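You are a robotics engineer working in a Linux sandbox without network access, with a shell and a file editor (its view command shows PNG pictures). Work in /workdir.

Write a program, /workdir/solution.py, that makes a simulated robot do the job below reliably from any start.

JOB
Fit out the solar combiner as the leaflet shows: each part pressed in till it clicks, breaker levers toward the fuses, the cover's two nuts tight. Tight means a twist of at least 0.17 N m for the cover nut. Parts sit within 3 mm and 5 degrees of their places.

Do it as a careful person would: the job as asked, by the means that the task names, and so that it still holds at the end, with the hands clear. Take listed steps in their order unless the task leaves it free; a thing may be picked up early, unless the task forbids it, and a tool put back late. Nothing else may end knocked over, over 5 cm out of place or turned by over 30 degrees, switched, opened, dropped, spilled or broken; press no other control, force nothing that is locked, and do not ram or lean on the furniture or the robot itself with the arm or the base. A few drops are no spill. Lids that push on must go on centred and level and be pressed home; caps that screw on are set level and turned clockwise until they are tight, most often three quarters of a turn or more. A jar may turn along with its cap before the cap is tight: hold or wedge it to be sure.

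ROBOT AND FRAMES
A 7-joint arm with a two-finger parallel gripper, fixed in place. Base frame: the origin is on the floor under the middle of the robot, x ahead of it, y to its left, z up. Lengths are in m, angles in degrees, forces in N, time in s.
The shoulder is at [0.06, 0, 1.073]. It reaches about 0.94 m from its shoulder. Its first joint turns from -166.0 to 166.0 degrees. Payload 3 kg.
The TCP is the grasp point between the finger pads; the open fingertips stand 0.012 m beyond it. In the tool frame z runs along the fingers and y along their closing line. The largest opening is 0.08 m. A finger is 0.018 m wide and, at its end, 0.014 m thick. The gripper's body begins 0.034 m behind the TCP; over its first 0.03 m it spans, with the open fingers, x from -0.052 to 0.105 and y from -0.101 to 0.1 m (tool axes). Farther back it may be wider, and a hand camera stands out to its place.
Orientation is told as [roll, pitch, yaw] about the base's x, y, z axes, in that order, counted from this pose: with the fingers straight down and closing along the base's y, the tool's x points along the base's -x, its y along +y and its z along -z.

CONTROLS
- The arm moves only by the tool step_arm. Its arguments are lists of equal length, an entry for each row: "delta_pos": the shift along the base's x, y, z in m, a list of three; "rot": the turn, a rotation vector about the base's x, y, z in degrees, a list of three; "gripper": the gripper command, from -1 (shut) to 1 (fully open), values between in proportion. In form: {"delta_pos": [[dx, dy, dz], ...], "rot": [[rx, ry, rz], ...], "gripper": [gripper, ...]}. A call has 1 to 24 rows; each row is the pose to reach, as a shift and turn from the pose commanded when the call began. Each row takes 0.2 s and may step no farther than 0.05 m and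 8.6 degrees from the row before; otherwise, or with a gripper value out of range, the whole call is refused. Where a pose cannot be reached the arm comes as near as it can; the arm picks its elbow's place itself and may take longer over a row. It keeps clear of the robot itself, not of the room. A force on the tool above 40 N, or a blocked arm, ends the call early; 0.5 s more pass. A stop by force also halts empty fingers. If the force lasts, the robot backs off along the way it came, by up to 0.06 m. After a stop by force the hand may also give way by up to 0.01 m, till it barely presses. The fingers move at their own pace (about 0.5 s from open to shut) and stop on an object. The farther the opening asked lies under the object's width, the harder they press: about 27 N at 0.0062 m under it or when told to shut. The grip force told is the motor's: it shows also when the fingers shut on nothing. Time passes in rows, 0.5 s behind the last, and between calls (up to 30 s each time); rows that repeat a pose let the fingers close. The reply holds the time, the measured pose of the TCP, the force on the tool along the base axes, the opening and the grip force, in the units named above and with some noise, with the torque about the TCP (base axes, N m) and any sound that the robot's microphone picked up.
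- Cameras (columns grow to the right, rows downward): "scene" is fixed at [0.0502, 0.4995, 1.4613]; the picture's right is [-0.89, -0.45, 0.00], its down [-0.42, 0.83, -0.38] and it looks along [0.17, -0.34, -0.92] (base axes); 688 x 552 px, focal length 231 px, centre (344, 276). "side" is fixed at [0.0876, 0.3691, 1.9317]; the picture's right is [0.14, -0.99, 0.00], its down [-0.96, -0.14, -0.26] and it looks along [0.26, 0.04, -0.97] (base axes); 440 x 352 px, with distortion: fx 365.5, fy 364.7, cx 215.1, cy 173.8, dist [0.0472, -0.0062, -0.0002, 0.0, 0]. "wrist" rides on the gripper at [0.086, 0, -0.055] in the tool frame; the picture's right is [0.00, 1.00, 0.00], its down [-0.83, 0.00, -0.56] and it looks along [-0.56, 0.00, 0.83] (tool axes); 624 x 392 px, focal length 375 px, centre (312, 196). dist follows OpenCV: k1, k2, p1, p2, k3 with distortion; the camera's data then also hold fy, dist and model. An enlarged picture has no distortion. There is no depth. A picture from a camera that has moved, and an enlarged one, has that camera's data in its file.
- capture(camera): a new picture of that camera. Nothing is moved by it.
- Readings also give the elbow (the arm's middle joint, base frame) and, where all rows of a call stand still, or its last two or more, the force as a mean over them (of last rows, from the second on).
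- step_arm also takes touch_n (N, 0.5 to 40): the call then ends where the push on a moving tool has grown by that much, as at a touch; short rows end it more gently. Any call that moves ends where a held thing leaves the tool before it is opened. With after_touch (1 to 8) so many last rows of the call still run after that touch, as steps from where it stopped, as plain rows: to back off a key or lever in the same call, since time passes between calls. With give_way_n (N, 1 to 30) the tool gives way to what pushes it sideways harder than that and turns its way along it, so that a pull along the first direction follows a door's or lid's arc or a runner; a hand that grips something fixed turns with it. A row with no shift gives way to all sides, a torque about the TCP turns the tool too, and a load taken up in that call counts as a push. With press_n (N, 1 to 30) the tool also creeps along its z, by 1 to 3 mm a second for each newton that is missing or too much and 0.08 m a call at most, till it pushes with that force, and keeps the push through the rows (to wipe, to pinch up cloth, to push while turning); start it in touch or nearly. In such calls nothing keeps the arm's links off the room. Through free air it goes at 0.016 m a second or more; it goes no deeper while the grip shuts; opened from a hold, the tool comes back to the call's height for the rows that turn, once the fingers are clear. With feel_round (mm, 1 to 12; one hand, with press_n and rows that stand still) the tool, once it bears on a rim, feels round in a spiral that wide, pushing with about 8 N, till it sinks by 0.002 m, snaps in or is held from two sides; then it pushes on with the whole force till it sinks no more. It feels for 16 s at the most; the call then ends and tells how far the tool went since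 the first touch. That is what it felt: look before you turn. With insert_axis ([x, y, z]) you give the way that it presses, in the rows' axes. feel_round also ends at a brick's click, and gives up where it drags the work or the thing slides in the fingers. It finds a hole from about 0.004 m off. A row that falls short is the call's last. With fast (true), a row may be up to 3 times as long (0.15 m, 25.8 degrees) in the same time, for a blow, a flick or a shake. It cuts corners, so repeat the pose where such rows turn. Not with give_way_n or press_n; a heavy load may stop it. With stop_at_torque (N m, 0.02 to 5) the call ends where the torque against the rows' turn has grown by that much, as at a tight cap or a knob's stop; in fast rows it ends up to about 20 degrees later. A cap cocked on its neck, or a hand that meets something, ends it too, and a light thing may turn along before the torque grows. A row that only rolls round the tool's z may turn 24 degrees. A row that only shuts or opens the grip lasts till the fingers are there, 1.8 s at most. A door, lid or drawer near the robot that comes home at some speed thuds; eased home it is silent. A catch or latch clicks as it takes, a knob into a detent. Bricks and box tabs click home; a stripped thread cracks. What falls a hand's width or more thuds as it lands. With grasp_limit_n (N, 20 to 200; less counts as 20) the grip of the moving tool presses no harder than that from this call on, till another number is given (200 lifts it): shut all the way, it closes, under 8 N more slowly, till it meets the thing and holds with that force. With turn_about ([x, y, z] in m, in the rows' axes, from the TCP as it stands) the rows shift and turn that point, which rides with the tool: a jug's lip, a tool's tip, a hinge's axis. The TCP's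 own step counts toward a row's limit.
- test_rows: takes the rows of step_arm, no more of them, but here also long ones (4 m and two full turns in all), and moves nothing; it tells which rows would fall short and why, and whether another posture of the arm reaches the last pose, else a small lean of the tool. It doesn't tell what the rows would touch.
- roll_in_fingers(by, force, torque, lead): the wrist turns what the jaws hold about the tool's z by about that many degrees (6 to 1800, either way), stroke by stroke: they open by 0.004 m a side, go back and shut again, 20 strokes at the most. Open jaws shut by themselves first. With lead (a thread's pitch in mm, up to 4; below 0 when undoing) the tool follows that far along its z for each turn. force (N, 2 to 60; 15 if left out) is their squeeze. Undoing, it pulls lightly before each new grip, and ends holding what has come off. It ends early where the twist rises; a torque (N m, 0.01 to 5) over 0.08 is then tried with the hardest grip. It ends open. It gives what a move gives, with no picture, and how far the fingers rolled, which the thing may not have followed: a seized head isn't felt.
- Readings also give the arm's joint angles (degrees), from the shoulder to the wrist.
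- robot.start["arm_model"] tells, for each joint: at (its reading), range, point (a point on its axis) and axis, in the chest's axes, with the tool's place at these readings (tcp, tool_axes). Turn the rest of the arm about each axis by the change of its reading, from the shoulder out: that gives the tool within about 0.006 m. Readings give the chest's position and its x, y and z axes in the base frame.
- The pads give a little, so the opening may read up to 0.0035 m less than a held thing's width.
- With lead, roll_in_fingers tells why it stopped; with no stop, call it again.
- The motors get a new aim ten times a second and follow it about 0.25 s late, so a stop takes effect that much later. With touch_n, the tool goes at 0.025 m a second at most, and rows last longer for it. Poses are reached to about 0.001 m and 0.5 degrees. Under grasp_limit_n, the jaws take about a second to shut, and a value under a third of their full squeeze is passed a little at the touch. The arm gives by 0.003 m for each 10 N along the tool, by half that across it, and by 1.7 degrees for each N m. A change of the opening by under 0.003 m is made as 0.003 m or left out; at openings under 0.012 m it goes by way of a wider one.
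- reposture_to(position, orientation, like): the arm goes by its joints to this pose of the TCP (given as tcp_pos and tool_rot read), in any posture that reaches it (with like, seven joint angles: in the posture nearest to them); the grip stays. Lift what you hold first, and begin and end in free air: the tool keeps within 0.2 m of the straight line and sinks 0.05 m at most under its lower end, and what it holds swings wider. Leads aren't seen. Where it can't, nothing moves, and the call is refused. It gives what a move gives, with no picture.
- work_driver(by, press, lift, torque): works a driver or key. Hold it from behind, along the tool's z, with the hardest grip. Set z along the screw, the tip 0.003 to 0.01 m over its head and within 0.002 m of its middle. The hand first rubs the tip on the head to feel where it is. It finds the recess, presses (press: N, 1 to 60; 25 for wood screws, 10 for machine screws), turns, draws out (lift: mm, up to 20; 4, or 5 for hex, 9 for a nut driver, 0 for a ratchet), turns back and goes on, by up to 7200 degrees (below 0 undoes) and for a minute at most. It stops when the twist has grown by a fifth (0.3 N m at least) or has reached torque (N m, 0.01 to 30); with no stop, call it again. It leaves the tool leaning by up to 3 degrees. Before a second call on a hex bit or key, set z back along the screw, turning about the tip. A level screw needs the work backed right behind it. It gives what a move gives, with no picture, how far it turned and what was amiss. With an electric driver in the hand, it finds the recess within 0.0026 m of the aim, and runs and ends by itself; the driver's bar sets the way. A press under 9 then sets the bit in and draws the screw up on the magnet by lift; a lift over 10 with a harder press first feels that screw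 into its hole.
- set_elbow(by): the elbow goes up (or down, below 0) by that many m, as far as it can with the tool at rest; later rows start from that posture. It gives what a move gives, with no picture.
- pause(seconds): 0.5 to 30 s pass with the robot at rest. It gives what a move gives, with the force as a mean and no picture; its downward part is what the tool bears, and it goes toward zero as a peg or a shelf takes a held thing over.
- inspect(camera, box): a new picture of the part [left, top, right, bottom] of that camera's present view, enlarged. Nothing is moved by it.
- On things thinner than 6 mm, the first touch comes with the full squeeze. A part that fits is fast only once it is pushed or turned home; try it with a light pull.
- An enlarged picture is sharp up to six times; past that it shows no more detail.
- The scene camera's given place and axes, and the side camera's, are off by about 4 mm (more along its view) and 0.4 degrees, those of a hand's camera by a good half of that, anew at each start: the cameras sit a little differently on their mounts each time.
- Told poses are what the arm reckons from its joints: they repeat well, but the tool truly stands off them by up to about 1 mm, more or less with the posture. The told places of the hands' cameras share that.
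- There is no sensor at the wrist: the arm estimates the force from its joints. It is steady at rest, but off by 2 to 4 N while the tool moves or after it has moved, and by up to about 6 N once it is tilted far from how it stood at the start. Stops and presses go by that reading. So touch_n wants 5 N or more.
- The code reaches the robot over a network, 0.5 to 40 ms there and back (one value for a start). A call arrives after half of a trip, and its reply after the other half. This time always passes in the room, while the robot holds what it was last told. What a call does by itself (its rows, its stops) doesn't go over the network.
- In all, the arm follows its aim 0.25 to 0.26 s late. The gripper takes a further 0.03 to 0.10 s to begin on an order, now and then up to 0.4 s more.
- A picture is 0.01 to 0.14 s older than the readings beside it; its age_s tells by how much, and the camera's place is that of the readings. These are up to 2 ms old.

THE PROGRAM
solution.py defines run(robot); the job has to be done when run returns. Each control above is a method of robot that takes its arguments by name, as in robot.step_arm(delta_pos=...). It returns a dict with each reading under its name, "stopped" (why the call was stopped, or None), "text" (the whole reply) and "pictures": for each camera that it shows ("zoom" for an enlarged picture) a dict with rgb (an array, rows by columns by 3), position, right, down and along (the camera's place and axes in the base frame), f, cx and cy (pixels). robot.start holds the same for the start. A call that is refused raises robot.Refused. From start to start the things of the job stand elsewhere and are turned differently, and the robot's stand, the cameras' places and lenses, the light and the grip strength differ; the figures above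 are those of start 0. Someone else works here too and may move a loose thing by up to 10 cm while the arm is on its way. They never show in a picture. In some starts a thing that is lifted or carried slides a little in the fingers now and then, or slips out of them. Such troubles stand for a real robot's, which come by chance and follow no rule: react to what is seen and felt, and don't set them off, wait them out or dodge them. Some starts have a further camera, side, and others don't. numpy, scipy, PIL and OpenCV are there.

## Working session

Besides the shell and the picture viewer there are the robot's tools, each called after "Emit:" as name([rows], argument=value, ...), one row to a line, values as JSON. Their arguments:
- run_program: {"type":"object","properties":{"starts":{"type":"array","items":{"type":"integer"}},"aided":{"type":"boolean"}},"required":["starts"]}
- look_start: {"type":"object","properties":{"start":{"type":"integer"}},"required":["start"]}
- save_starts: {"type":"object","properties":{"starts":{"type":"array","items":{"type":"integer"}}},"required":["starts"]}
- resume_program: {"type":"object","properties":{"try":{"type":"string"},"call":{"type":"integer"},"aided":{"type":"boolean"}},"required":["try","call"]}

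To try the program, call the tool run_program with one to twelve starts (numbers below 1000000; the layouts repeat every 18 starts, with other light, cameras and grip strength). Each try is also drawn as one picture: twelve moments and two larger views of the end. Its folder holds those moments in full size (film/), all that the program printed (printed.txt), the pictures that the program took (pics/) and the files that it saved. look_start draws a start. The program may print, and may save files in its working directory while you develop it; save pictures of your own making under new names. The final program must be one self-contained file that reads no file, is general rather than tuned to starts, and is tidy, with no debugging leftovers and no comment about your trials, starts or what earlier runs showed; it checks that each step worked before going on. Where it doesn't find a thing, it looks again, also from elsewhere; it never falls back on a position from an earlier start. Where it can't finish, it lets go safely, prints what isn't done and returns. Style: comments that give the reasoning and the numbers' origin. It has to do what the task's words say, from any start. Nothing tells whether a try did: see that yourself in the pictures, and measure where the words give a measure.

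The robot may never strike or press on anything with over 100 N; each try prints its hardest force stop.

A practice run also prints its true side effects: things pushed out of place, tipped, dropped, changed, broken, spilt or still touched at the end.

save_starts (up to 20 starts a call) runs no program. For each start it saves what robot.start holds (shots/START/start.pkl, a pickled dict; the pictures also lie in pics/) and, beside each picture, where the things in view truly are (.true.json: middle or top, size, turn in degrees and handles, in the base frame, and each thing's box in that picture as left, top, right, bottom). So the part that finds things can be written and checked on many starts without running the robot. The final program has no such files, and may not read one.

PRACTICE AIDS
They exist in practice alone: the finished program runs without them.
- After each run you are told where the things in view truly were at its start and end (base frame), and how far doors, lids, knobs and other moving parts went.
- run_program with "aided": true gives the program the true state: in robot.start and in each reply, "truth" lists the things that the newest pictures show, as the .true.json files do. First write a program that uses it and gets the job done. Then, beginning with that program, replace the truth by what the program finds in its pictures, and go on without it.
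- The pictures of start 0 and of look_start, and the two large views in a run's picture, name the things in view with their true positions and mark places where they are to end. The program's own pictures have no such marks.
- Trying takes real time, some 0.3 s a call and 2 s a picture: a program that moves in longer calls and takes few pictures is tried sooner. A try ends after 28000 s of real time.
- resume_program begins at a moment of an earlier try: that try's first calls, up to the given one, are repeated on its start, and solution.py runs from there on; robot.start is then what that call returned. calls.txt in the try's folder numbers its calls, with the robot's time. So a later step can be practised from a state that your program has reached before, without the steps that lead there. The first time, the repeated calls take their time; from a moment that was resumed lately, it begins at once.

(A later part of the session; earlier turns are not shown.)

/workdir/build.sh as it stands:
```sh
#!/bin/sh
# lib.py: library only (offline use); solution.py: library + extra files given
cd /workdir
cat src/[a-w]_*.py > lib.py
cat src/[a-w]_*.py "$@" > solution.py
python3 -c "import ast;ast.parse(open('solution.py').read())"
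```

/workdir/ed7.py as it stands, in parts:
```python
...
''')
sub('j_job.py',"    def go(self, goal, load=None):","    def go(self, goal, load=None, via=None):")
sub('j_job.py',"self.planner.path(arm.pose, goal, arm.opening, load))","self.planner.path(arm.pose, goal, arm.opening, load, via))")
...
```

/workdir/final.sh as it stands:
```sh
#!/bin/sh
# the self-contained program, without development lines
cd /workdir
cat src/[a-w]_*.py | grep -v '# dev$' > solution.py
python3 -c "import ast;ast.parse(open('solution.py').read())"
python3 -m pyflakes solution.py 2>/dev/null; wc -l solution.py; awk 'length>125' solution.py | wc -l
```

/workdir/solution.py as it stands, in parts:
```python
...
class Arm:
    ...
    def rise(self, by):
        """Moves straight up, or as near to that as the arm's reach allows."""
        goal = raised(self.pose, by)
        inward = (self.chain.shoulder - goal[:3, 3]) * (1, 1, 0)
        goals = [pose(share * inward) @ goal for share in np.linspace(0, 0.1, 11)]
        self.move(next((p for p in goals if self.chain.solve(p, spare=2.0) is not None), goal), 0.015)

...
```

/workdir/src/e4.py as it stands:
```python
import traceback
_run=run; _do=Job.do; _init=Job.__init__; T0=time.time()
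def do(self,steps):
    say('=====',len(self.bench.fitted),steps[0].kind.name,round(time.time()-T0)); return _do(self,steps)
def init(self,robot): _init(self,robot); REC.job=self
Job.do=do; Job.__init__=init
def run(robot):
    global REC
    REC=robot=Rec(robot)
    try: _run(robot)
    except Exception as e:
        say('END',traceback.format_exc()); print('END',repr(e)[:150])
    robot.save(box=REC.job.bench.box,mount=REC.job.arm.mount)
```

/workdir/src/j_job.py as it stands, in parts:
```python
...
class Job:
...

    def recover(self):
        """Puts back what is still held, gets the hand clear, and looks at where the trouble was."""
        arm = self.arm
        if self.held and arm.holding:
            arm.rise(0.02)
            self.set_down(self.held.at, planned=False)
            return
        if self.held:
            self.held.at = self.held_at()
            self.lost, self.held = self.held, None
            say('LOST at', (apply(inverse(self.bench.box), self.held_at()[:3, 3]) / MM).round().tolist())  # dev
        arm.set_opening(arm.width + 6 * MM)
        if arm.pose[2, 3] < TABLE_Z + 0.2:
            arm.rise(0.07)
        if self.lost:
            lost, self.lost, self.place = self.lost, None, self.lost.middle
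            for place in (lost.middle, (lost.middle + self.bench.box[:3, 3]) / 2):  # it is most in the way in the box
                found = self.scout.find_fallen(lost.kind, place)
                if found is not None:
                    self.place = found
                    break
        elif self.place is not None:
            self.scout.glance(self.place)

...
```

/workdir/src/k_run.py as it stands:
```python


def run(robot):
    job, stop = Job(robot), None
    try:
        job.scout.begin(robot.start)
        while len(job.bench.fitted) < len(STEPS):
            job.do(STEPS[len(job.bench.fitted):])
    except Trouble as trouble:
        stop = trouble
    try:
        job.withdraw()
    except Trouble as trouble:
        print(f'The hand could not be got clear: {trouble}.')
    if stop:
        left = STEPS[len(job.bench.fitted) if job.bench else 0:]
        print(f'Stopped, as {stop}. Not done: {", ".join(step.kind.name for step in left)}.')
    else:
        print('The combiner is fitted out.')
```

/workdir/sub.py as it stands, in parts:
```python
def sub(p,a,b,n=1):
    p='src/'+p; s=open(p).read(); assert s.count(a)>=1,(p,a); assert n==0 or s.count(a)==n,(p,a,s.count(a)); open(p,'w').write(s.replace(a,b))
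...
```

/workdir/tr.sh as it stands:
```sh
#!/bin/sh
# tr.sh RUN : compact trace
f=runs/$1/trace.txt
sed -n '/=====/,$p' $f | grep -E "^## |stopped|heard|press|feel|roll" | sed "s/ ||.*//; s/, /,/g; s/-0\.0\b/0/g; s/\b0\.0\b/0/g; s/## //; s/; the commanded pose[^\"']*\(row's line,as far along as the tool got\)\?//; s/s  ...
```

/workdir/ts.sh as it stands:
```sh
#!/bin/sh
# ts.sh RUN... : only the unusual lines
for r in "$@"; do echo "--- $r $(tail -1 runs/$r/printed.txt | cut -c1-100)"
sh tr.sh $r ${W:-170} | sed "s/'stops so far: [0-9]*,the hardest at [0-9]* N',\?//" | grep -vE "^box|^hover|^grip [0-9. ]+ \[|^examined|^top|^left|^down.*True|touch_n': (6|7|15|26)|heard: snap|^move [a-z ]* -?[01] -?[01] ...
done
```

```bash
cd /workdir && cat sub.py; python3 - <<'EOF'
from sub import *
sub('j_job.py','''    def recover(self):
        """Puts back what is still held, gets the hand clear, and looks at where the trouble was."""
        arm = self.arm
''','''    def withdraw(self):
        """Puts back what is still held and gets the hand clear."""
        arm = self.arm
''')
sub('j_job.py','''            arm.rise(0.07)
        if self.lost:
''','''            arm.rise(0.07)

    def recover(self):
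        """Gets the hand clear, and looks at where the trouble was."""
        self.withdraw()
        if self.lost:
''')
EOF
./final.sh; grep -n "say(\|keep(\|snap(" solution.py; awk 'length>125' solution.py | cut -c1-80
```

```text
def sub(p,a,b,n=1):
    p='src/'+p; s=open(p).read(); assert s.count(a)>=1,(p,a); assert n==0 or s.count(a)==n,(p,a,s.count(a)); open(p,'w').write(s.replace(a,b))
def between(p,a,b,new):
    p='src/'+p; s=open(p).read(); i=s.index(a); j=s.index(b,i) if b else len(s); open(p,'w').write(s[:i]+new+s[j:])
2133 solution.py
5
        return [self.rests] + [[t for t, near in zip(tilts, off) if low < near <
            if thing.kind.name == 'fuse board' and kind.shape.radius < 0.05 and 
        """Searches views from several sides for a thing that lies in any way on
                poses = [pose(spot) @ turn('z', yaw) @ tilt @ pose(-kind.glint_a
            via = bench.box @ shift(y=-0.088) @ above  # in from the front: the 
```

```bash
cd /workdir && ./build.sh src/x_dev.py src/e4.py
```

```text
(no output)
```

Emit:
run_program(starts=[36,37,38,39,40,41,42,43,44,45,46,47], aided=true)

```text
start 36: the program ran to its end; ended at 995 s after 468 calls; force stops 0; side effects: none; picture: runs/024_start36/film.png
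truly, at the start (base frame, m): clear cover middle [0.718, 0.274, 0.787], turned -38.0 degrees; blue string fuse middle [0.072, 0.58, 0.755], turned -35.0 degrees; yellow string fuse middle [0.105, 0.557, 0.755], turned -35.0 degrees; yellow string fuse middle [0.171, 0.511, 0.755], turned -35.0 degrees; blue string fuse middle [0.138, 0.534, 0.755], turned -35.0 degrees; fuse guard middle [0.32, 0.74, 0.766], turned -67.0 degrees; red surge plug middle [0.183, 0.636, 0.749], turned 110.0 degrees; circuit breaker middle [0.51, 0.239, 0.777], turned -34.0 degrees; green surge plug middle [0.474, 0.635, 0.749], turned 36.0 degrees; circuit breaker middle [0.561, 0.146, 0.777], turned -44.0 degrees; red surge plug middle [0.037, 0.753, 0.749], turned 72.0 degrees; circuit breaker middle [0.649, 0.09, 0.777], turned -37.0 degrees; comb bar middle [0.539, 0.555, 0.746], turned 95.0 degrees; cover nut middle [0.238, 0.675, 0.752], turned -97.0 degrees; cover nut middle [0.601, 0.498, 0.752], turned -116.0 degrees
truly, at the end (base frame, m): clear cover middle [0.428, 0.436, 0.814], turned -45.0 degrees; blue string fuse middle [0.425, 0.365, 0.767], turned -45.0 degrees; yellow string fuse middle [0.403, 0.387, 0.767], turned -45.0 degrees; yellow string fuse middle [0.38, 0.409, 0.767], turned -45.0 degrees; blue string fuse middle [0.357, 0.432, 0.767], turned -45.0 degrees; fuse guard middle [0.391, 0.398, 0.772], turned -45.0 degrees; red surge plug middle [0.409, 0.51, 0.783], turned -45.0 degrees; circuit breaker middle [0.503, 0.416, 0.793], turned -45.0 degrees; green surge plug middle [0.424, 0.495, 0.783], turned -45.0 degrees; circuit breaker middle [0.473, 0.446, 0.793], turned -45.0 degrees; red surge plug middle [0.439, 0.48, 0.783], turned -45.0 degrees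; circuit breaker middle [0.488, 0.431, 0.793], turned -45.0 degrees; comb bar middle [0.51, 0.453, 0.813], turned -45.0 degrees; cover nut middle [0.355, 0.508, 0.852], turned -53.0 degrees; cover nut middle [0.501, 0.362, 0.852], turned 164.0 degrees; leaflet middle [0.624, 0.722, 0.873], turned -42.0 degrees
The combiner is fitted out.

start 37: the program ran to its end; ended at 1153 s after 558 calls; force stops 0; side effects: none; picture: runs/024_start37/film.png
truly, at the start (base frame, m): clear cover middle [0.682, 0.246, 0.787], turned -50.0 degrees; blue string fuse middle [0.046, 0.644, 0.755], turned -47.0 degrees; yellow string fuse middle [0.073, 0.615, 0.755], turned -47.0 degrees; yellow string fuse middle [0.128, 0.556, 0.755], turned -47.0 degrees; blue string fuse middle [0.101, 0.585, 0.755], turned -47.0 degrees; fuse guard middle [0.143, 0.804, 0.766], turned -147.0 degrees; red surge plug middle [0.237, 0.59, 0.749], turned 156.0 degrees; circuit breaker middle [0.475, 0.218, 0.777], turned -70.0 degrees; green surge plug middle [0.385, 0.649, 0.749], turned -79.0 degrees; circuit breaker middle [0.488, 0.121, 0.777], turned -20.0 degrees; red surge plug middle [0.178, 0.391, 0.749], turned -163.0 degrees; circuit breaker middle [0.567, 0.102, 0.777], turned -57.0 degrees; comb bar middle [0.507, 0.532, 0.746], turned 78.0 degrees; cover nut middle [0.382, 0.745, 0.752], turned 136.0 degrees; cover nut middle [0.355, 0.226, 0.752], turned 127.0 degrees
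truly, at the end (base frame, m): clear cover middle [0.393, 0.4, 0.814], turned -45.0 degrees; blue string fuse middle [0.322, 0.397, 0.767], turned -45.0 degrees; yellow string fuse middle [0.367, 0.352, 0.767], turned 135.0 degrees; yellow string fuse middle [0.345, 0.374, 0.767], turned 135.0 degrees; blue string fuse middle [0.389, 0.328, 0.767], turned -45.0 degrees; fuse guard middle [0.356, 0.363, 0.772], turned 135.0 degrees; red surge plug middle [0.374, 0.475, 0.783], turned -45.0 degrees; circuit breaker middle [0.468, 0.38, 0.793], turned -45.0 degrees; green surge plug middle [0.389, 0.459, 0.783], turned -45.0 degrees; circuit breaker middle [0.453, 0.396, 0.793], turned -45.0 degrees; red surge plug middle [0.404, 0.444, 0.783], turned 135.0 degrees; circuit breaker middle [0.438, 0.411, 0.793], turned -45.0 degrees; comb bar middle [0.475, 0.418, 0.813], turned -45.0 degrees; cover nut middle [0.465, 0.327, 0.852], turned -177.0 degrees; cover nut middle [0.32, 0.472, 0.852], turned 172.0 degrees; leaflet middle [0.671, 0.615, 0.873], turned -45.0 degrees
The combiner is fitted out.

start 38: the program ran to its end; ended at 1324 s after 619 calls; force stops 0; side effects: none; picture: runs/024_start38/film.png
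truly, at the start (base frame, m): clear cover middle [0.776, 0.247, 0.787], turned 54.0 degrees; blue string fuse middle [0.067, 0.618, 0.755], turned -43.0 degrees; yellow string fuse middle [0.097, 0.591, 0.755], turned -43.0 degrees; yellow string fuse middle [0.155, 0.536, 0.755], turned -43.0 degrees; blue string fuse middle [0.126, 0.564, 0.755], turned -43.0 degrees; fuse guard middle [0.224, 0.688, 0.766], turned 9.0 degrees; red surge plug middle [0.332, 0.605, 0.749], turned -54.0 degrees; circuit breaker middle [0.497, 0.25, 0.777], turned -77.0 degrees; green surge plug middle [0.417, 0.661, 0.749], turned -25.0 degrees; circuit breaker middle [0.509, 0.172, 0.777], turned -42.0 degrees; red surge plug middle [0.549, 0.521, 0.749], turned -168.0 degrees; circuit breaker middle [0.576, 0.1, 0.777], turned -57.0 degrees; comb bar middle [0.206, 0.415, 0.746], turned -147.0 degrees; cover nut middle [0.334, 0.27, 0.752], turned -36.0 degrees; cover nut middle [0.137, 0.453, 0.752], turned -150.0 degrees; fuse board middle [0.13, 0.559, 0.749], turned -43.0 degrees
truly, at the end (base frame, m): clear cover middle [0.428, 0.436, 0.814], turned 135.0 degrees; blue string fuse middle [0.425, 0.365, 0.767], turned -45.0 degrees; yellow string fuse middle [0.38, 0.41, 0.767], turned -45.0 degrees; yellow string fuse middle [0.403, 0.387, 0.767], turned -45.0 degrees; blue string fuse middle [0.358, 0.433, 0.767], turned -45.0 degrees; fuse guard middle [0.391, 0.398, 0.772], turned -45.0 degrees; red surge plug middle [0.409, 0.511, 0.783], turned 135.0 degrees; circuit breaker middle [0.503, 0.416, 0.793], turned -45.0 degrees; green surge plug middle [0.425, 0.495, 0.783], turned -45.0 degrees; circuit breaker middle [0.488, 0.431, 0.793], turned -45.0 degrees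; red surge plug middle [0.44, 0.479, 0.783], turned 135.0 degrees; circuit breaker middle [0.473, 0.446, 0.793], turned -45.0 degrees; comb bar middle [0.51, 0.453, 0.813], turned -48.0 degrees; cover nut middle [0.501, 0.362, 0.852], turned 40.0 degrees; cover nut middle [0.355, 0.508, 0.852], turned 132.0 degrees; leaflet middle [0.659, 0.64, 0.873], turned -42.0 degrees
The combiner is fitted out.

start 39: the program ran to its end; ended at 1184 s after 555 calls; force stops 1, the hardest at 40 N; side effects: none; picture: runs/024_start39/film.png
truly, at the start (base frame, m): clear cover middle [0.763, 0.25, 0.787], turned -33.0 degrees; blue string fuse middle [0.051, 0.639, 0.755], turned -32.0 degrees; yellow string fuse middle [0.085, 0.618, 0.755], turned -32.0 degrees; yellow string fuse middle [0.152, 0.575, 0.755], turned -32.0 degrees; blue string fuse middle [0.119, 0.597, 0.755], turned -32.0 degrees; fuse guard middle [0.256, 0.633, 0.766], turned 126.0 degrees; red surge plug middle [0.197, 0.431, 0.749], turned -110.0 degrees; circuit breaker middle [0.45, 0.204, 0.777], turned -52.0 degrees; green surge plug middle [0.487, 0.629, 0.749], turned 1.0 degrees; circuit breaker middle [0.489, 0.183, 0.777], turned -46.0 degrees; red surge plug middle [0.381, 0.615, 0.749], turned 114.0 degrees; circuit breaker middle [0.573, 0.077, 0.777], turned -38.0 degrees; comb bar middle [0.333, 0.328, 0.746], turned 4.0 degrees; cover nut middle [0.108, 0.477, 0.752], turned -88.0 degrees; cover nut middle [0.498, 0.53, 0.752], turned 17.0 degrees
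truly, at the end (base frame, m): clear cover middle [0.428, 0.435, 0.814], turned -45.0 degrees; blue string fuse middle [0.358, 0.433, 0.767], turned -45.0 degrees; yellow string fuse middle [0.402, 0.386, 0.767], turned -45.0 degrees; yellow string fuse middle [0.38, 0.41, 0.767], turned -45.0 degrees; blue string fuse middle [0.425, 0.364, 0.767], turned -45.0 degrees; fuse guard middle [0.391, 0.398, 0.772], turned -45.0 degrees; red surge plug middle [0.409, 0.51, 0.783], turned 135.0 degrees; circuit breaker middle [0.503, 0.416, 0.793], turned -45.0 degrees; green surge plug middle [0.425, 0.495, 0.783], turned -45.0 degrees; circuit breaker middle [0.488, 0.431, 0.793], turned -45.0 degrees; red surge plug middle [0.439, 0.48, 0.783], turned 135.0 degrees; circuit breaker middle [0.473, 0.446, 0.793], turned -45.0 degrees; comb bar middle [0.51, 0.453, 0.813], turned -47.0 degrees; cover nut middle [0.355, 0.508, 0.852], turned -161.0 degrees; cover nut middle [0.501, 0.362, 0.852], turned 47.0 degrees; leaflet middle [0.657, 0.675, 0.873], turned -45.0 degrees
The combiner is fitted out.

start 40: the program ran to its end; ended at 1141 s after 529 calls; force stops 0; side effects: none; picture: runs/024_start40/film.png
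truly, at the start (base frame, m): clear cover middle [0.84, -0.273, 0.787], turned 179.0 degrees; blue string fuse middle [0.59, 0.458, 0.755], turned -91.0 degrees; yellow string fuse middle [0.589, 0.418, 0.755], turned -91.0 degrees; yellow string fuse middle [0.589, 0.338, 0.755], turned -91.0 degrees; blue string fuse middle [0.589, 0.378, 0.755], turned -91.0 degrees; fuse guard middle [0.852, 0.408, 0.766], turned -170.0 degrees; red surge plug middle [0.883, 0.266, 0.749], turned -140.0 degrees; circuit breaker middle [0.603, -0.109, 0.777], turned -74.0 degrees; green surge plug middle [0.62, 0.537, 0.749], turned -173.0 degrees; circuit breaker middle [0.594, -0.185, 0.777], turned -92.0 degrees; red surge plug middle [0.545, 0.058, 0.749], turned -140.0 degrees; circuit breaker middle [0.583, -0.294, 0.777], turned -118.0 degrees; comb bar middle [0.512, 0.22, 0.746], turned 95.0 degrees; cover nut middle [0.525, 0.341, 0.752], turned -7.0 degrees; cover nut middle [0.662, 0.43, 0.752], turned 24.0 degrees
truly, at the end (base frame, m): clear cover middle [0.71, 0.106, 0.814], turned -90.0 degrees; blue string fuse middle [0.659, 0.057, 0.767], turned -90.0 degrees; yellow string fuse middle [0.659, 0.089, 0.767], turned -90.0 degrees; yellow string fuse middle [0.659, 0.121, 0.767], turned 90.0 degrees; blue string fuse middle [0.659, 0.153, 0.767], turned 90.0 degrees; fuse guard middle [0.658, 0.105, 0.772], turned 90.0 degrees; red surge plug middle [0.75, 0.172, 0.783], turned 90.0 degrees; circuit breaker middle [0.75, 0.081, 0.793], turned -90.0 degrees; green surge plug middle [0.75, 0.15, 0.783], turned 90.0 degrees; circuit breaker middle [0.75, 0.06, 0.793], turned -90.0 degrees; red surge plug middle [0.75, 0.128, 0.783], turned 90.0 degrees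; circuit breaker middle [0.75, 0.038, 0.793], turned -90.0 degrees; comb bar middle [0.781, 0.06, 0.813], turned 90.0 degrees; cover nut middle [0.71, 0.208, 0.852], turned -66.0 degrees; cover nut middle [0.71, 0.002, 0.852], turned 83.0 degrees; leaflet middle [1.047, 0.088, 0.873], turned -88.0 degrees
The combiner is fitted out.

start 41: the program ran to its end; ended at 1246 s after 615 calls; force stops 0; side effects: none; picture: runs/024_start41/film.png
truly, at the start (base frame, m): clear cover middle [0.701, -0.367, 0.787], turned 85.0 degrees; blue string fuse middle [0.504, 0.379, 0.755], turned -99.0 degrees; yellow string fuse middle [0.498, 0.339, 0.755], turned -99.0 degrees; yellow string fuse middle [0.486, 0.26, 0.755], turned -99.0 degrees; blue string fuse middle [0.492, 0.3, 0.755], turned -99.0 degrees; fuse guard middle [0.742, 0.366, 0.766], turned 20.0 degrees; red surge plug middle [0.659, 0.17, 0.749], turned -80.0 degrees; circuit breaker middle [0.455, -0.201, 0.777], turned -62.0 degrees; green surge plug middle [0.711, 0.258, 0.749], turned -37.0 degrees; circuit breaker middle [0.51, -0.28, 0.777], turned -73.0 degrees; red surge plug middle [0.726, 0.059, 0.749], turned 60.0 degrees; circuit breaker middle [0.412, -0.341, 0.777], turned -85.0 degrees; comb bar middle [0.386, 0.202, 0.746], turned -66.0 degrees; cover nut middle [0.619, 0.235, 0.752], turned 28.0 degrees; cover nut middle [0.601, 0.436, 0.752], turned -123.0 degrees
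truly, at the end (base frame, m): clear cover middle [0.561, 0.005, 0.814], turned 90.0 degrees; blue string fuse middle [0.509, -0.043, 0.767], turned -90.0 degrees; yellow string fuse middle [0.509, 0.021, 0.767], turned -90.0 degrees; yellow string fuse middle [0.509, -0.011, 0.767], turned -90.0 degrees; blue string fuse middle [0.509, 0.053, 0.767], turned 90.0 degrees; fuse guard middle [0.508, 0.005, 0.772], turned -90.0 degrees; red surge plug middle [0.6, 0.071, 0.783], turned -90.0 degrees; circuit breaker middle [0.6, -0.062, 0.793], turned -90.0 degrees; green surge plug middle [0.6, 0.05, 0.783], turned 90.0 degrees; circuit breaker middle [0.6, -0.04, 0.793], turned -90.0 degrees; red surge plug middle [0.6, 0.028, 0.783], turned 90.0 degrees; circuit breaker middle [0.6, -0.019, 0.793], turned -89.0 degrees; comb bar middle [0.631, -0.04, 0.813], turned -87.0 degrees; cover nut middle [0.56, -0.098, 0.852], turned 14.0 degrees; cover nut middle [0.56, 0.108, 0.852], turned 179.0 degrees; leaflet middle [0.886, 0.072, 0.873], turned -90.0 degrees
The combiner is fitted out.

start 42: the program ran to its end; ended at 1095 s after 528 calls; force stops 0; side effects: none; picture: runs/024_start42/film.png
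truly, at the start (base frame, m): clear cover middle [0.626, -0.377, 0.787], turned -101.0 degrees; blue string fuse middle [0.447, 0.314, 0.755], turned -89.0 degrees; yellow string fuse middle [0.448, 0.274, 0.755], turned -89.0 degrees; yellow string fuse middle [0.45, 0.194, 0.755], turned -89.0 degrees; blue string fuse middle [0.449, 0.234, 0.755], turned -89.0 degrees; fuse guard middle [0.578, 0.235, 0.766], turned 161.0 degrees; red surge plug middle [0.609, 0.485, 0.749], turned -163.0 degrees; circuit breaker middle [0.432, -0.258, 0.777], turned -54.0 degrees; green surge plug middle [0.625, 0.395, 0.749], turned 97.0 degrees; circuit breaker middle [0.436, -0.32, 0.777], turned -101.0 degrees; red surge plug middle [0.718, 0.043, 0.749], turned 168.0 degrees; circuit breaker middle [0.421, -0.406, 0.777], turned -67.0 degrees; comb bar middle [0.526, 0.119, 0.748], turned -56.0 degrees; cover nut middle [0.391, -0.008, 0.752], turned -142.0 degrees; cover nut middle [0.474, 0.389, 0.752], turned -19.0 degrees
truly, at the end (base frame, m): clear cover middle [0.561, -0.045, 0.814], turned 90.0 degrees; blue string fuse middle [0.507, -0.093, 0.767], turned 90.0 degrees; yellow string fuse middle [0.508, -0.061, 0.767], turned -90.0 degrees; yellow string fuse middle [0.508, -0.029, 0.767], turned -90.0 degrees; blue string fuse middle [0.508, 0.003, 0.767], turned -90.0 degrees; fuse guard middle [0.508, -0.045, 0.772], turned 90.0 degrees; red surge plug middle [0.6, 0.022, 0.783], turned 90.0 degrees; circuit breaker middle [0.6, -0.112, 0.793], turned -90.0 degrees; green surge plug middle [0.6, 0.0, 0.783], turned -90.0 degrees; circuit breaker middle [0.6, -0.091, 0.793], turned -90.0 degrees; red surge plug middle [0.6, -0.021, 0.783], turned -90.0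 degrees; circuit breaker middle [0.6, -0.069, 0.793], turned -90.0 degrees; comb bar middle [0.631, -0.09, 0.813], turned -89.0 degrees; cover nut middle [0.56, 0.058, 0.852], turned 69.0 degrees; cover nut middle [0.56, -0.148, 0.852], turned -139.0 degrees; leaflet middle [0.907, -0.072, 0.873], turned -94.0 degrees
The combiner is fitted out.

start 43: the program ran to its end; ended at 1015 s after 485 calls; force stops 1, the hardest at 40 N; side effects: none; picture: runs/024_start43/film.png
truly, at the start (base frame, m): clear cover middle [0.63, 0.235, 0.787], turned -39.0 degrees; blue string fuse middle [0.015, 0.556, 0.755], turned -35.0 degrees; yellow string fuse middle [0.048, 0.533, 0.755], turned -35.0 degrees; yellow string fuse middle [0.114, 0.488, 0.755], turned -35.0 degrees; blue string fuse middle [0.081, 0.51, 0.755], turned -35.0 degrees; fuse guard middle [0.244, 0.718, 0.766], turned -45.0 degrees; red surge plug middle [0.399, 0.775, 0.749], turned 11.0 degrees; circuit breaker middle [0.401, 0.221, 0.777], turned -69.0 degrees; green surge plug middle [0.038, 0.702, 0.749], turned -102.0 degrees; circuit breaker middle [0.483, 0.117, 0.777], turned -44.0 degrees; red surge plug middle [0.436, 0.592, 0.749], turned 72.0 degrees; circuit breaker middle [0.515, 0.061, 0.777], turned -22.0 degrees; comb bar middle [0.138, 0.597, 0.746], turned -148.0 degrees; cover nut middle [0.252, 0.315, 0.752], turned -30.0 degrees; cover nut middle [0.079, 0.638, 0.752], turned -176.0 degrees; fuse board middle [0.086, 0.507, 0.749], turned -35.0 degrees
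truly, at the end (base frame, m): clear cover middle [0.357, 0.435, 0.814], turned 135.0 degrees; blue string fuse middle [0.354, 0.364, 0.767], turned -45.0 degrees; yellow string fuse middle [0.309, 0.41, 0.767], turned -45.0 degrees; yellow string fuse middle [0.332, 0.387, 0.767], turned 135.0 degrees; blue string fuse middle [0.286, 0.432, 0.767], turned -45.0 degrees; fuse guard middle [0.32, 0.398, 0.772], turned -45.0 degrees; red surge plug middle [0.339, 0.51, 0.783], turned -45.0 degrees; circuit breaker middle [0.418, 0.431, 0.793], turned -44.0 degrees; green surge plug middle [0.354, 0.495, 0.783], turned 135.0 degrees; circuit breaker middle [0.402, 0.446, 0.793], turned -45.0 degrees; red surge plug middle [0.369, 0.48, 0.783], turned 135.0 degrees; circuit breaker middle [0.433, 0.416, 0.793], turned -45.0 degrees; comb bar middle [0.439, 0.453, 0.813], turned -46.0 degrees; cover nut middle [0.43, 0.362, 0.852], turned -131.0 degrees; cover nut middle [0.284, 0.508, 0.852], turned -135.0 degrees; leaflet middle [0.676, 0.592, 0.873], turned -47.0 degrees
The combiner is fitted out.

start 44: the program ran to its end; ended at 1034 s after 501 calls; force stops 0; side effects: none; picture: runs/024_start44/film.png
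truly, at the start (base frame, m): clear cover middle [0.644, 0.236, 0.787], turned -31.0 degrees; blue string fuse middle [0.008, 0.592, 0.755], turned -44.0 degrees; yellow string fuse middle [0.037, 0.564, 0.755], turned -44.0 degrees; yellow string fuse middle [0.094, 0.508, 0.755], turned -44.0 degrees; blue string fuse middle [0.065, 0.536, 0.755], turned -44.0 degrees; fuse guard middle [0.092, 0.821, 0.766], turned 111.0 degrees; red surge plug middle [0.245, 0.759, 0.749], turned 71.0 degrees; circuit breaker middle [0.402, 0.173, 0.777], turned -57.0 degrees; green surge plug middle [-0.069, 0.709, 0.749], turned -5.0 degrees; circuit breaker middle [0.485, 0.122, 0.777], turned -41.0 degrees; red surge plug middle [0.406, 0.595, 0.749], turned -64.0 degrees; circuit breaker middle [0.524, 0.059, 0.777], turned -49.0 degrees; comb bar middle [0.192, 0.665, 0.746], turned -106.0 degrees; cover nut middle [0.285, 0.639, 0.752], turned -5.0 degrees; cover nut middle [0.076, 0.707, 0.752], turned -36.0 degrees; fuse board middle [0.07, 0.532, 0.749], turned -44.0 degrees
truly, at the end (base frame, m): clear cover middle [0.357, 0.435, 0.814], turned -45.0 degrees; blue string fuse middle [0.355, 0.365, 0.767], turned -45.0 degrees; yellow string fuse middle [0.332, 0.387, 0.767], turned 135.0 degrees; yellow string fuse middle [0.309, 0.41, 0.767], turned -45.0 degrees; blue string fuse middle [0.286, 0.432, 0.767], turned 135.0 degrees; fuse guard middle [0.32, 0.398, 0.772], turned 135.0 degrees; red surge plug middle [0.369, 0.48, 0.783], turned -46.0 degrees; circuit breaker middle [0.418, 0.431, 0.793], turned -45.0 degrees; green surge plug middle [0.354, 0.495, 0.783], turned -45.0 degrees; circuit breaker middle [0.402, 0.446, 0.793], turned -45.0 degrees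; red surge plug middle [0.338, 0.51, 0.783], turned -45.0 degrees; circuit breaker middle [0.433, 0.416, 0.793], turned -45.0 degrees; comb bar middle [0.439, 0.453, 0.813], turned -45.0 degrees; cover nut middle [0.43, 0.362, 0.852], turned 156.0 degrees; cover nut middle [0.284, 0.508, 0.852], turned -111.0 degrees; leaflet middle [0.528, 0.686, 0.873], turned -46.0 degrees
The combiner is fitted out.

start 45: the program ran to its end; ended at 1189 s after 558 calls; force stops 0; side effects: none; picture: runs/024_start45/film.png
truly, at the start (base frame, m): clear cover middle [0.672, -0.192, 0.787], turned -96.0 degrees; blue string fuse middle [0.532, 0.51, 0.755], turned -93.0 degrees; yellow string fuse middle [0.53, 0.47, 0.755], turned -93.0 degrees; yellow string fuse middle [0.526, 0.39, 0.755], turned -93.0 degrees; blue string fuse middle [0.528, 0.43, 0.755], turned -93.0 degrees; fuse guard middle [0.767, 0.315, 0.766], turned 93.0 degrees; red surge plug middle [0.44, 0.515, 0.749], turned 177.0 degrees; circuit breaker middle [0.454, -0.054, 0.777], turned -121.0 degrees; green surge plug middle [0.62, 0.485, 0.749], turned -108.0 degrees; circuit breaker middle [0.458, -0.119, 0.777], turned -98.0 degrees; red surge plug middle [0.618, 0.298, 0.749], turned -8.0 degrees; circuit breaker middle [0.479, -0.166, 0.777], turned -83.0 degrees; comb bar middle [0.468, 0.104, 0.746], turned 60.0 degrees; cover nut middle [0.449, 0.205, 0.752], turned 40.0 degrees; cover nut middle [0.754, 0.46, 0.752], turned 137.0 degrees; fuse board middle [0.528, 0.424, 0.749], turned -93.0 degrees
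truly, at the end (base frame, m): clear cover middle [0.61, 0.106, 0.814], turned -90.0 degrees; blue string fuse middle [0.559, 0.153, 0.767], turned 90.0 degrees; yellow string fuse middle [0.559, 0.121, 0.767], turned 90.0 degrees; yellow string fuse middle [0.558, 0.089, 0.767], turned 90.0 degrees; blue string fuse middle [0.558, 0.057, 0.767], turned 90.0 degrees; fuse guard middle [0.558, 0.105, 0.772], turned 90.0 degrees; red surge plug middle [0.65, 0.172, 0.783], turned 90.0 degrees; circuit breaker middle [0.65, 0.06, 0.793], turned -90.0 degrees; green surge plug middle [0.65, 0.15, 0.783], turned 90.0 degrees; circuit breaker middle [0.65, 0.081, 0.793], turned -90.0 degrees; red surge plug middle [0.65, 0.129, 0.783], turned -90.0 degrees; circuit breaker middle [0.65, 0.038, 0.793], turned -90.0 degrees; comb bar middle [0.681, 0.06, 0.813], turned -90.0 degrees; cover nut middle [0.61, 0.208, 0.852], turned 159.0 degrees; cover nut middle [0.61, 0.002, 0.852], turned 133.0 degrees; leaflet middle [0.932, 0.05, 0.873], turned -91.0 degrees
The combiner is fitted out.

start 46: the program ran to its end; ended at 1041 s after 485 calls; force stops 0; side effects: none; picture: runs/024_start46/film.png
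truly, at the start (base frame, m): clear cover middle [0.799, 0.334, 0.787], turned 46.0 degrees; blue string fuse middle [0.157, 0.66, 0.755], turned -58.0 degrees; yellow string fuse middle [0.178, 0.626, 0.755], turned -58.0 degrees; yellow string fuse middle [0.22, 0.558, 0.755], turned -58.0 degrees; blue string fuse middle [0.199, 0.592, 0.755], turned -58.0 degrees; fuse guard middle [0.361, 0.764, 0.766], turned 148.0 degrees; red surge plug middle [0.339, 0.645, 0.749], turned -91.0 degrees; circuit breaker middle [0.479, 0.243, 0.777], turned -83.0 degrees; green surge plug middle [0.023, 0.716, 0.749], turned -82.0 degrees; circuit breaker middle [0.561, 0.214, 0.777], turned -67.0 degrees; red surge plug middle [0.093, 0.831, 0.749], turned 110.0 degrees; circuit breaker middle [0.647, 0.169, 0.777], turned -57.0 degrees; comb bar middle [0.565, 0.571, 0.746], turned 128.0 degrees; cover nut middle [0.664, 0.496, 0.752], turned -105.0 degrees; cover nut middle [0.307, 0.389, 0.752], turned 119.0 degrees; fuse board middle [0.202, 0.587, 0.749], turned -58.0 degrees
truly, at the end (base frame, m): clear cover middle [0.463, 0.471, 0.814], turned 135.0 degrees; blue string fuse middle [0.393, 0.468, 0.767], turned 135.0 degrees; yellow string fuse middle [0.438, 0.422, 0.767], turned 135.0 degrees; yellow string fuse middle [0.416, 0.445, 0.767], turned 135.0 degrees; blue string fuse middle [0.46, 0.399, 0.767], turned 135.0 degrees; fuse guard middle [0.426, 0.433, 0.772], turned 135.0 degrees; red surge plug middle [0.475, 0.515, 0.783], turned -45.0 degrees; circuit breaker middle [0.539, 0.451, 0.793], turned -45.0 degrees; green surge plug middle [0.459, 0.531, 0.783], turned 135.0 degrees; circuit breaker middle [0.524, 0.466, 0.793], turned -45.0 degrees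; red surge plug middle [0.444, 0.546, 0.783], turned -45.0 degrees; circuit breaker middle [0.508, 0.482, 0.793], turned -45.0 degrees; comb bar middle [0.546, 0.488, 0.813], turned 135.0 degrees; cover nut middle [0.39, 0.543, 0.852], turned -149.0 degrees; cover nut middle [0.536, 0.397, 0.852], turned -137.0 degrees; leaflet middle [0.65, 0.746, 0.873], turned -45.0 degrees
The combiner is fitted out.

start 47: the program ran to its end; ended at 1300 s after 597 calls; force stops 0; side effects: none; picture: runs/024_start47/film.png
truly, at the start (base frame, m): clear cover middle [0.676, -0.212, 0.787], turned 77.0 degrees; blue string fuse middle [0.549, 0.483, 0.755], turned -87.0 degrees; yellow string fuse middle [0.551, 0.443, 0.755], turned -87.0 degrees; yellow string fuse middle [0.556, 0.363, 0.755], turned -87.0 degrees; blue string fuse middle [0.553, 0.403, 0.755], turned -87.0 degrees; fuse guard middle [0.799, 0.414, 0.766], turned -133.0 degrees; red surge plug middle [0.458, 0.531, 0.749], turned 139.0 degrees; circuit breaker middle [0.451, -0.072, 0.777], turned -90.0 degrees; green surge plug middle [0.644, 0.584, 0.749], turned -102.0 degrees; circuit breaker middle [0.472, -0.189, 0.777], turned -89.0 degrees; red surge plug middle [0.665, 0.329, 0.749], turned -179.0 degrees; circuit breaker middle [0.479, -0.234, 0.777], turned -83.0 degrees; comb bar middle [0.749, 0.278, 0.746], turned 11.0 degrees; cover nut middle [0.451, 0.459, 0.752], turned 170.0 degrees; cover nut middle [0.481, 0.402, 0.752], turned -77.0 degrees
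truly, at the end (base frame, m): clear cover middle [0.61, 0.105, 0.814], turned 90.0 degrees; blue string fuse middle [0.558, 0.057, 0.767], turned -90.0 degrees; yellow string fuse middle [0.559, 0.121, 0.767], turned 90.0 degrees; yellow string fuse middle [0.558, 0.089, 0.767], turned -90.0 degrees; blue string fuse middle [0.559, 0.153, 0.767], turned -90.0 degrees; fuse guard middle [0.558, 0.105, 0.772], turned 90.0 degrees; red surge plug middle [0.65, 0.172, 0.783], turned 90.0 degrees; circuit breaker middle [0.65, 0.038, 0.793], turned -90.0 degrees; green surge plug middle [0.65, 0.15, 0.783], turned -90.0 degrees; circuit breaker middle [0.65, 0.059, 0.793], turned -90.0 degrees; red surge plug middle [0.65, 0.129, 0.783], turned -90.0 degrees; circuit breaker middle [0.65, 0.081, 0.793], turned -90.0 degrees; comb bar middle [0.681, 0.059, 0.813], turned -89.0 degrees; cover nut middle [0.61, 0.208, 0.852], turned 73.0 degrees; cover nut middle [0.61, 0.002, 0.852], turned 167.0 degrees; leaflet middle [0.919, 0.101, 0.873], turned -91.0 degrees
The combiner is fitted out.
```

```bash
cd /workdir; W=150 sh ts.sh $(cd runs; ls -d 024_start*) | grep -v "two views" | grep -v "roll_in_fingers" | cut -c1-170 | head -120
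```

```text
--- 024_start36 The combiner is fitted out.
4 breaker 292: down [-0.5,0.7,7.0][0.4,0.1,0.1] False
[184] t311.9  (5,[0,0,0]) {'press_n': 30,'feel_round': 2.5,'insert_axis': [0,0,-1]} z0.817 F[0.7,-1.5,-1.3] w0.0447 g41.1 ['went: [-0.0005,-0.0006,-0.
FELT [-0.4,0.2,-0.1][0.5,0.2,-0.2] False
[242] t395.8  (4,[0,0,-7.5]) {'touch_n': 8} z0.8424 F[2.2,-0.7,0.4] w0.019 g41.6 ["row 4: TOUCH"]
down [-1.2,3.9,9.1][0.1,0.2,0] False
[243] t402.2  (5,[0,0,0]) {'press_n': 10,'feel_round': 2.5,'insert_axis': [0,0,-1]} z0.835 F[2.4,-0.1,0.2] w0.019 g40.6 ['out of reach,approached as f
FELT [0.4,1.4,1.6][-0.7,-0.3,0] False
down [0,-0.4,1.8][-0.3,0.2,-0.2] False
[273] t454.0  (5,[0,0,0]) {'press_n': 30,'feel_round': 2.5,'insert_axis': [0,0,-1]} z0.7732 F[-0.2,-1.7,3.8] w0.013 g40.5 ['went: [-0.0004,-0.0005,-0.
FELT [0,0.5,-2.3][0.9,-0.2,-0.1] True
8 yellow fuse 384: down [0.1,0.3,2.0][-0.3,0.1,0] False
[299] t494.6  (5,[0,0,0]) {'press_n': 30,'feel_round': 2.5,'insert_axis': [0,0,-1]} z0.7739 F[-1.6,-1.4,2.3] w0.013 g40.8 ['went: [-0.0001,-0.0002,-0.
FELT [0.2,0.4,-2.0][0.5,-0.4,0.3] True
down [0.1,-0.3,0.5][0.1,0.2,0.1] False
13 cover nut 463: down [0,0.7,5.1][0,0.2,-0.2] False
14 cover nut 516: down [-0.6,-0.5,5.2][0.1,-0.1,-0.4] False
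--- 024_start37 The combiner is fitted out.
grip 0.77 0.93 SLID [0.9,0.2,1.4][0.1,-2.5,0] T [2.0,-0.7,-0.6] z 0.82 tilt 0
grip 0.82 0.97 SLID [-1.0,-0.2,0.8][-0.1,2.4,0] T [1.9,0.4,-0.6] z 0.791 tilt 0
grip 0.79 0.89 SLID [-0.1,-0.1,0.2][-0.1,0.3,-0.2] T [1.8,-0.5,-0.5] z 0.8 tilt 3
grip 0.79 0.97 SLID [0.6,0.3,1.7][0.4,-2.2,0.1] T [2.3,1.0,-0.1] z 0.792 tilt 0
3 breaker 345: grip 0.58 0.81 SLID [-0.9,0.2,-5.8][0.3,-0.2,-0.2] T [0.6,-0.5,0.2] z 0.796 tilt 0
[231] t384.1  (20,[-163.5,79.4,27.7])  z0.8059 F[0.7,0,-0.4] w0.0 g24.9 ['row 20: the held thing left the tool']
TROUBLE the part slipped out of the fingers
LOST at [-129.0,113.0,58.0]
down [-0.2,0.2,5.1][0.2,0.1,-0.2] False
7 blue fuse 465: move blue fuse 0 0 51 False from [-418.0,-72.0,14.0]
grip 0.72 0.82 SLID [2.8,0.2,-1.9][0.1,-1.1,0] T [5.2,0.5,2.7] z 0.78 tilt 9
8 yellow fuse 499: down [0,0.1,2.2][0.1,0.2,-0.2] False
[340] t561.6  (5,[0,0,0]) {'press_n': 30,'feel_round': 2.5,'insert_axis': [0,0,-1]} z0.7748 F[0.3,2.3,-1.7] w0.0126 g35.3 ['went: [0.0002,0.0001,-0.00
FELT [-0.1,0.3,-1.4][-0.8,0.8,0] True
10 blue fuse 531: down [0.2,-0.5,2.2][-0.5,-0.3,-0.1] False
[389] t633.0  (5,[0,0,0]) {'press_n': 30,'feel_round': 2.5,'insert_axis': [0,0,-1]} z0.7741 F[0.7,0.3,1.7] w0.013 g34.9 ['went: [-0.0004,-0.0004,-0.00
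FELT [0.1,-0.1,-1.6][0.2,0,-0.4] True
11 fuse guard 545: move fuse guard -10 -10 49 True from [-462.0,110.0,25.0]
12 clear cover 560: [427] t685.8  (16,[-289.9,153.0,35.9])  z0.9316 F[1.8,0.4,-1.0] w0.0 g26.1 ['row 4: the held thing left the tool']
TROUBLE the part slipped out of the fingers
LOST at [289.0,95.0,103.0]
down [-0.2,-0.2,0.9][-0.3,0.1,-0.2] False
13 cover nut 586: move cover nut -30 -30 22 False from [97.0,-149.0,12.0]
down [0.1,0.6,4.9][0.4,0.2,0.1] False
14 cover nut 651: move cover nut -10 -10 22 False from [-252.0,237.0,12.0]
down [-0.1,0.5,5.2][-0.1,-0.3,0.2] False
--- 024_start38 The combiner is fitted out.
[146] t260.7  (14,[175.6,-103.8,28.3])  z0.9157 F[-0.5,0.6,2.0] w0.0 g24.5 ['heard: thud','row 9: the held thing left the tool']
TROUBLE the part slipped out of the fingers
LOST at [-87.0,32.0,130.0]
[283] t477.4  (9,[58.9,-100.8,-60.8])  z0.7999 F[-1.8,1.0,1.7] w0.0 g22.4 ['row 6: the held thing left the tool']
TROUBLE the part slipped out of the fingers
LOST at [185.0,-124.0,52.0]
HUNT comb bar (np.float64(0.48),'[149.5,-116.4,31.4][120.3,-109.3,76.0]','T [14.4,6.0,-11.4] z 0.746 tilt 90')
[314] t559.0  (20,[26.7,120.5,64.7])  z0.8224 F[-1.9,1.3,0.9] w0.0 g17.9 ['row 14: the held thing left the tool']
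TROUBLE the part slipped out of the fingers
LOST at [196.0,-104.0,56.0]
HUNT comb bar (np.float64(0.49),'[223.9,-71.7,48.4][-84.1,-62.4,-45.2]','T [-30.4,-4.8,-38.2] z 0.746 tilt 90')
grip 0.68 0.88 SLID [0,5.8,-5.4][1.7,-0.1,0.2] T [-6.4,-0.7,5.5] z 0.771 tilt 90
[347] t639.5  (20,[24.4,125.2,60.0])  z0.8284 F[-1.8,-0.1,2.8] w0.0 g24.9 ['row 5: the held thing left the tool']
TROUBLE the part slipped out of the fingers
LOST at [212.0,-125.0,73.0]
HUNT comb bar (0.51,'[254.4,-134.4,4.7][-70.9,-52.9,53.9]','T [0,1.1,-0.8] z 0.746 tilt 90')
down [0.8,3.7,10.9][-0.1,0,0] False
[390] t747.9  (5,[0,0,0]) {'press_n': 10,'feel_round': 2.5,'insert_axis': [0,0,-1]} z0.8378 F[3.4,6.1,1.5] w0.0192 g31.5 ['out of reach,approached as 
FELT [1.4,3.2,5.0][-0.2,0.1,-0.1] False
down [0.2,-1.0,0.7][-0.1,-0.2,-0.1] False
13 cover nut 731: down [0,-0.2,5.1][0,-0.3,0.2] False
14 cover nut 785: down [0.5,-0.2,4.6][0,0,0.1] False
--- 024_start39 The combiner is fitted out.
grip 0.64 0.79 SLID [-0.7,-0.2,0.5][0.1,-1.1,0] T [-0.5,-0.4,0.2] z 0.772 tilt 90
grip 0.69 0.83 SLID [-4.6,0.5,2.2][0.3,19.7,-0.3] T [-3.6,3.0,-0.4] z 0.799 tilt 1
UNWIND [-61.0,17.0,130.0,157.0,-22.0,36.0,16.0]
[69] t154.6  (1,[0,0,0])  z0.7528 F[-0.5,-2.4,1.4] w0.0594 g0.0 ['row 1: the force on the tool passed its limit 
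grip 0.78 0.88 SLID [0,4.3,-3.1][3.8,0,0] T [2.8,-2.1,3.1] z 0.771 tilt 90
down [-0.1,2.9,10.5][-0.2,0,-0.2] False
[307] t538.5  (5,[0,0,0]) {'press_n': 10,'feel_round': 2.5,'insert_axis': [0,0,-1]} z0.8386 F[3.3,2.6,2.9] w0.0192 g31.5 ['out of reach,approached as 
FELT [0.9,3.2,5.2][-0.2,-0.1,0.1] False
down [0.1,-0.2,2.4][-0.7,-0.1,0.2] False
[386] t661.8  (5,[0,0,0]) {'press_n': 30,'feel_round': 2.5,'insert_axis': [0,0,-1]} z0.7733 F[0.9,0.5,1.5] w0.013 g31.2 ['went: [-0.0004,-0.0005,-0.00
FELT [0.1,0.4,-1.9][-0.4,-0.5,0] True
10 blue fuse 565: down [0.1,-0.2,2.0][-0.2,0.1,-0.1] False
[410] t698.4  (5,[0,0,0]) {'press_n': 30,'feel_round': 2.5,'insert_axis': [0,0,-1]} z0.7738 F[-0.1,-0.9,2.3] w0.013 g31.5 ['went: [-0.0003,-0.0003,-0.
FELT [0.1,0.3,-1.8][0.5,0.1,-0.1] True
12 clear cover 595: ROOM cover nut inf
move cover nut -5 -5 22 False from [-18.0,117.0,12.0]
down [-0.6,-0.3,0][-0.1,0.2,-0.2] False
down [-0.2,0,5.0][0.1,-0.3,-0.1] False
down [-0.3,0.1,4.9][-0.1,0.2,-0.1] False
--- 024_start40 The combiner is fitted out.
grip 0.84 0.97 SLID [1.1,0.3,1.6][0.1,-2.5,-0.1] T [0.1,0.6,-1.0] z 0.792 tilt 0
grip 0.81 0.97 SLID [0.8,0,1.1][0.2,-2.0,0] T [0.9,1.1,-0.5] z 0.792 tilt 0
5 breaker 432: down [0.2,0.9,8.3][0.3,-0.2,0.1] False
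[247] t435.3  (5,[0,0,0]) {'press_n': 30,'feel_round': 2.5,'insert_axis': [0,0,-1]} z0.8173 F[-1.1,-0.2,1.0] w0.0446 g37.4 ['went: [-0.0009,-0.0009,-0
FELT [0.8,-0.1,-0.4][-0.2,0.2,0] True
down [0.2,0.2,5.6][-0.2,0,-0.1] False
11 fuse guard 532: move fuse guard 30 30 66 False from [-303.0,143.0,26.0]
12 clear cover 564: move clear cover -20 -20 30 True from [379.0,130.0,84.0]
down [0.5,-0.7,0.6][-0.1,-0.5,-0.2] False
down [-0.4,-0.2,5.2][0.2,0,0.1] False
14 cover nut 637: down [0.1,0.2,4.8][0.3,-0.2,-0.1] False
--- 024_start41 The combiner is fitted out.
grip 0.85 0.96 SLID [0.7,0.6,1.1][0.5,-2.3,0.3] T [1.4,-0.5,-0.5] z 0.792 tilt 0
[64] t137.7  (12,[4.3,-243.4,28.0])  z0.8344 F[1.2,-0.4,-0.6] w0.0 g26.1 ['row 5: the held thing left the tool']
TROUBLE the part slipped out of the fingers
LOST at [-191.0,51.0,49.0]
grip 0.59 0.75 SLID [0,10.9,-1.8][19.2,0,-0.2] T [-1.5,-1.2,3.4] z 0.787 tilt 0
[114] t237.1  (20,[10.3,-257.6,28.2])  z0.8445 F[0.3,-1.1,0.2] w0.0 g26.5 ['heard: thud','row 20: the held thing left the tool']
TROUBLE the part slipped out of the fingers
LOST at [-67.0,40.0,59.0]
HUNT red plug (0.65,'[-101.2,40.7,36.8][125.4,-5.2,125.6]','T [0,-0.7,-1.0] z 0.776 tilt 90')
ROOM red plug 4.6
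grip 0.32 0.9 SLID [0.1,-0.4,-3.8][-1.7,-0.1,-0.1] T [0,0,0] z 0.845 tilt 4
down [0.4,-0.3,5.2][-0.2,0,-0.1] False
12 clear cover 654: down [0.1,0.1,0.6][0.1,0.1,0.1] False
13 cover nut 666: down [-0.3,0.2,5.5][0,0.2,-0.1] False
[566] t1035.7  (20,[-23.4,-252.7,119.0])  z0.893 F[0.7,1.1,0.8] w0.0 g26.8 ['row 17: the held thing left the tool']
TROUBLE the part slipped out of the fingers
LOST at [-16.0,48.0,133.0]
HUNT cover nut (0.61,'[-39.9,53.3,100.0][5.1,0,90.0]','T [1.0,-0.6,0] z 0.852 tilt 0')
move cover nut 5 0 22 True from [-39.0,54.0,112.0]
down [-0.5,-0.5,5.2][0.1,-0.2,0.2] False
```

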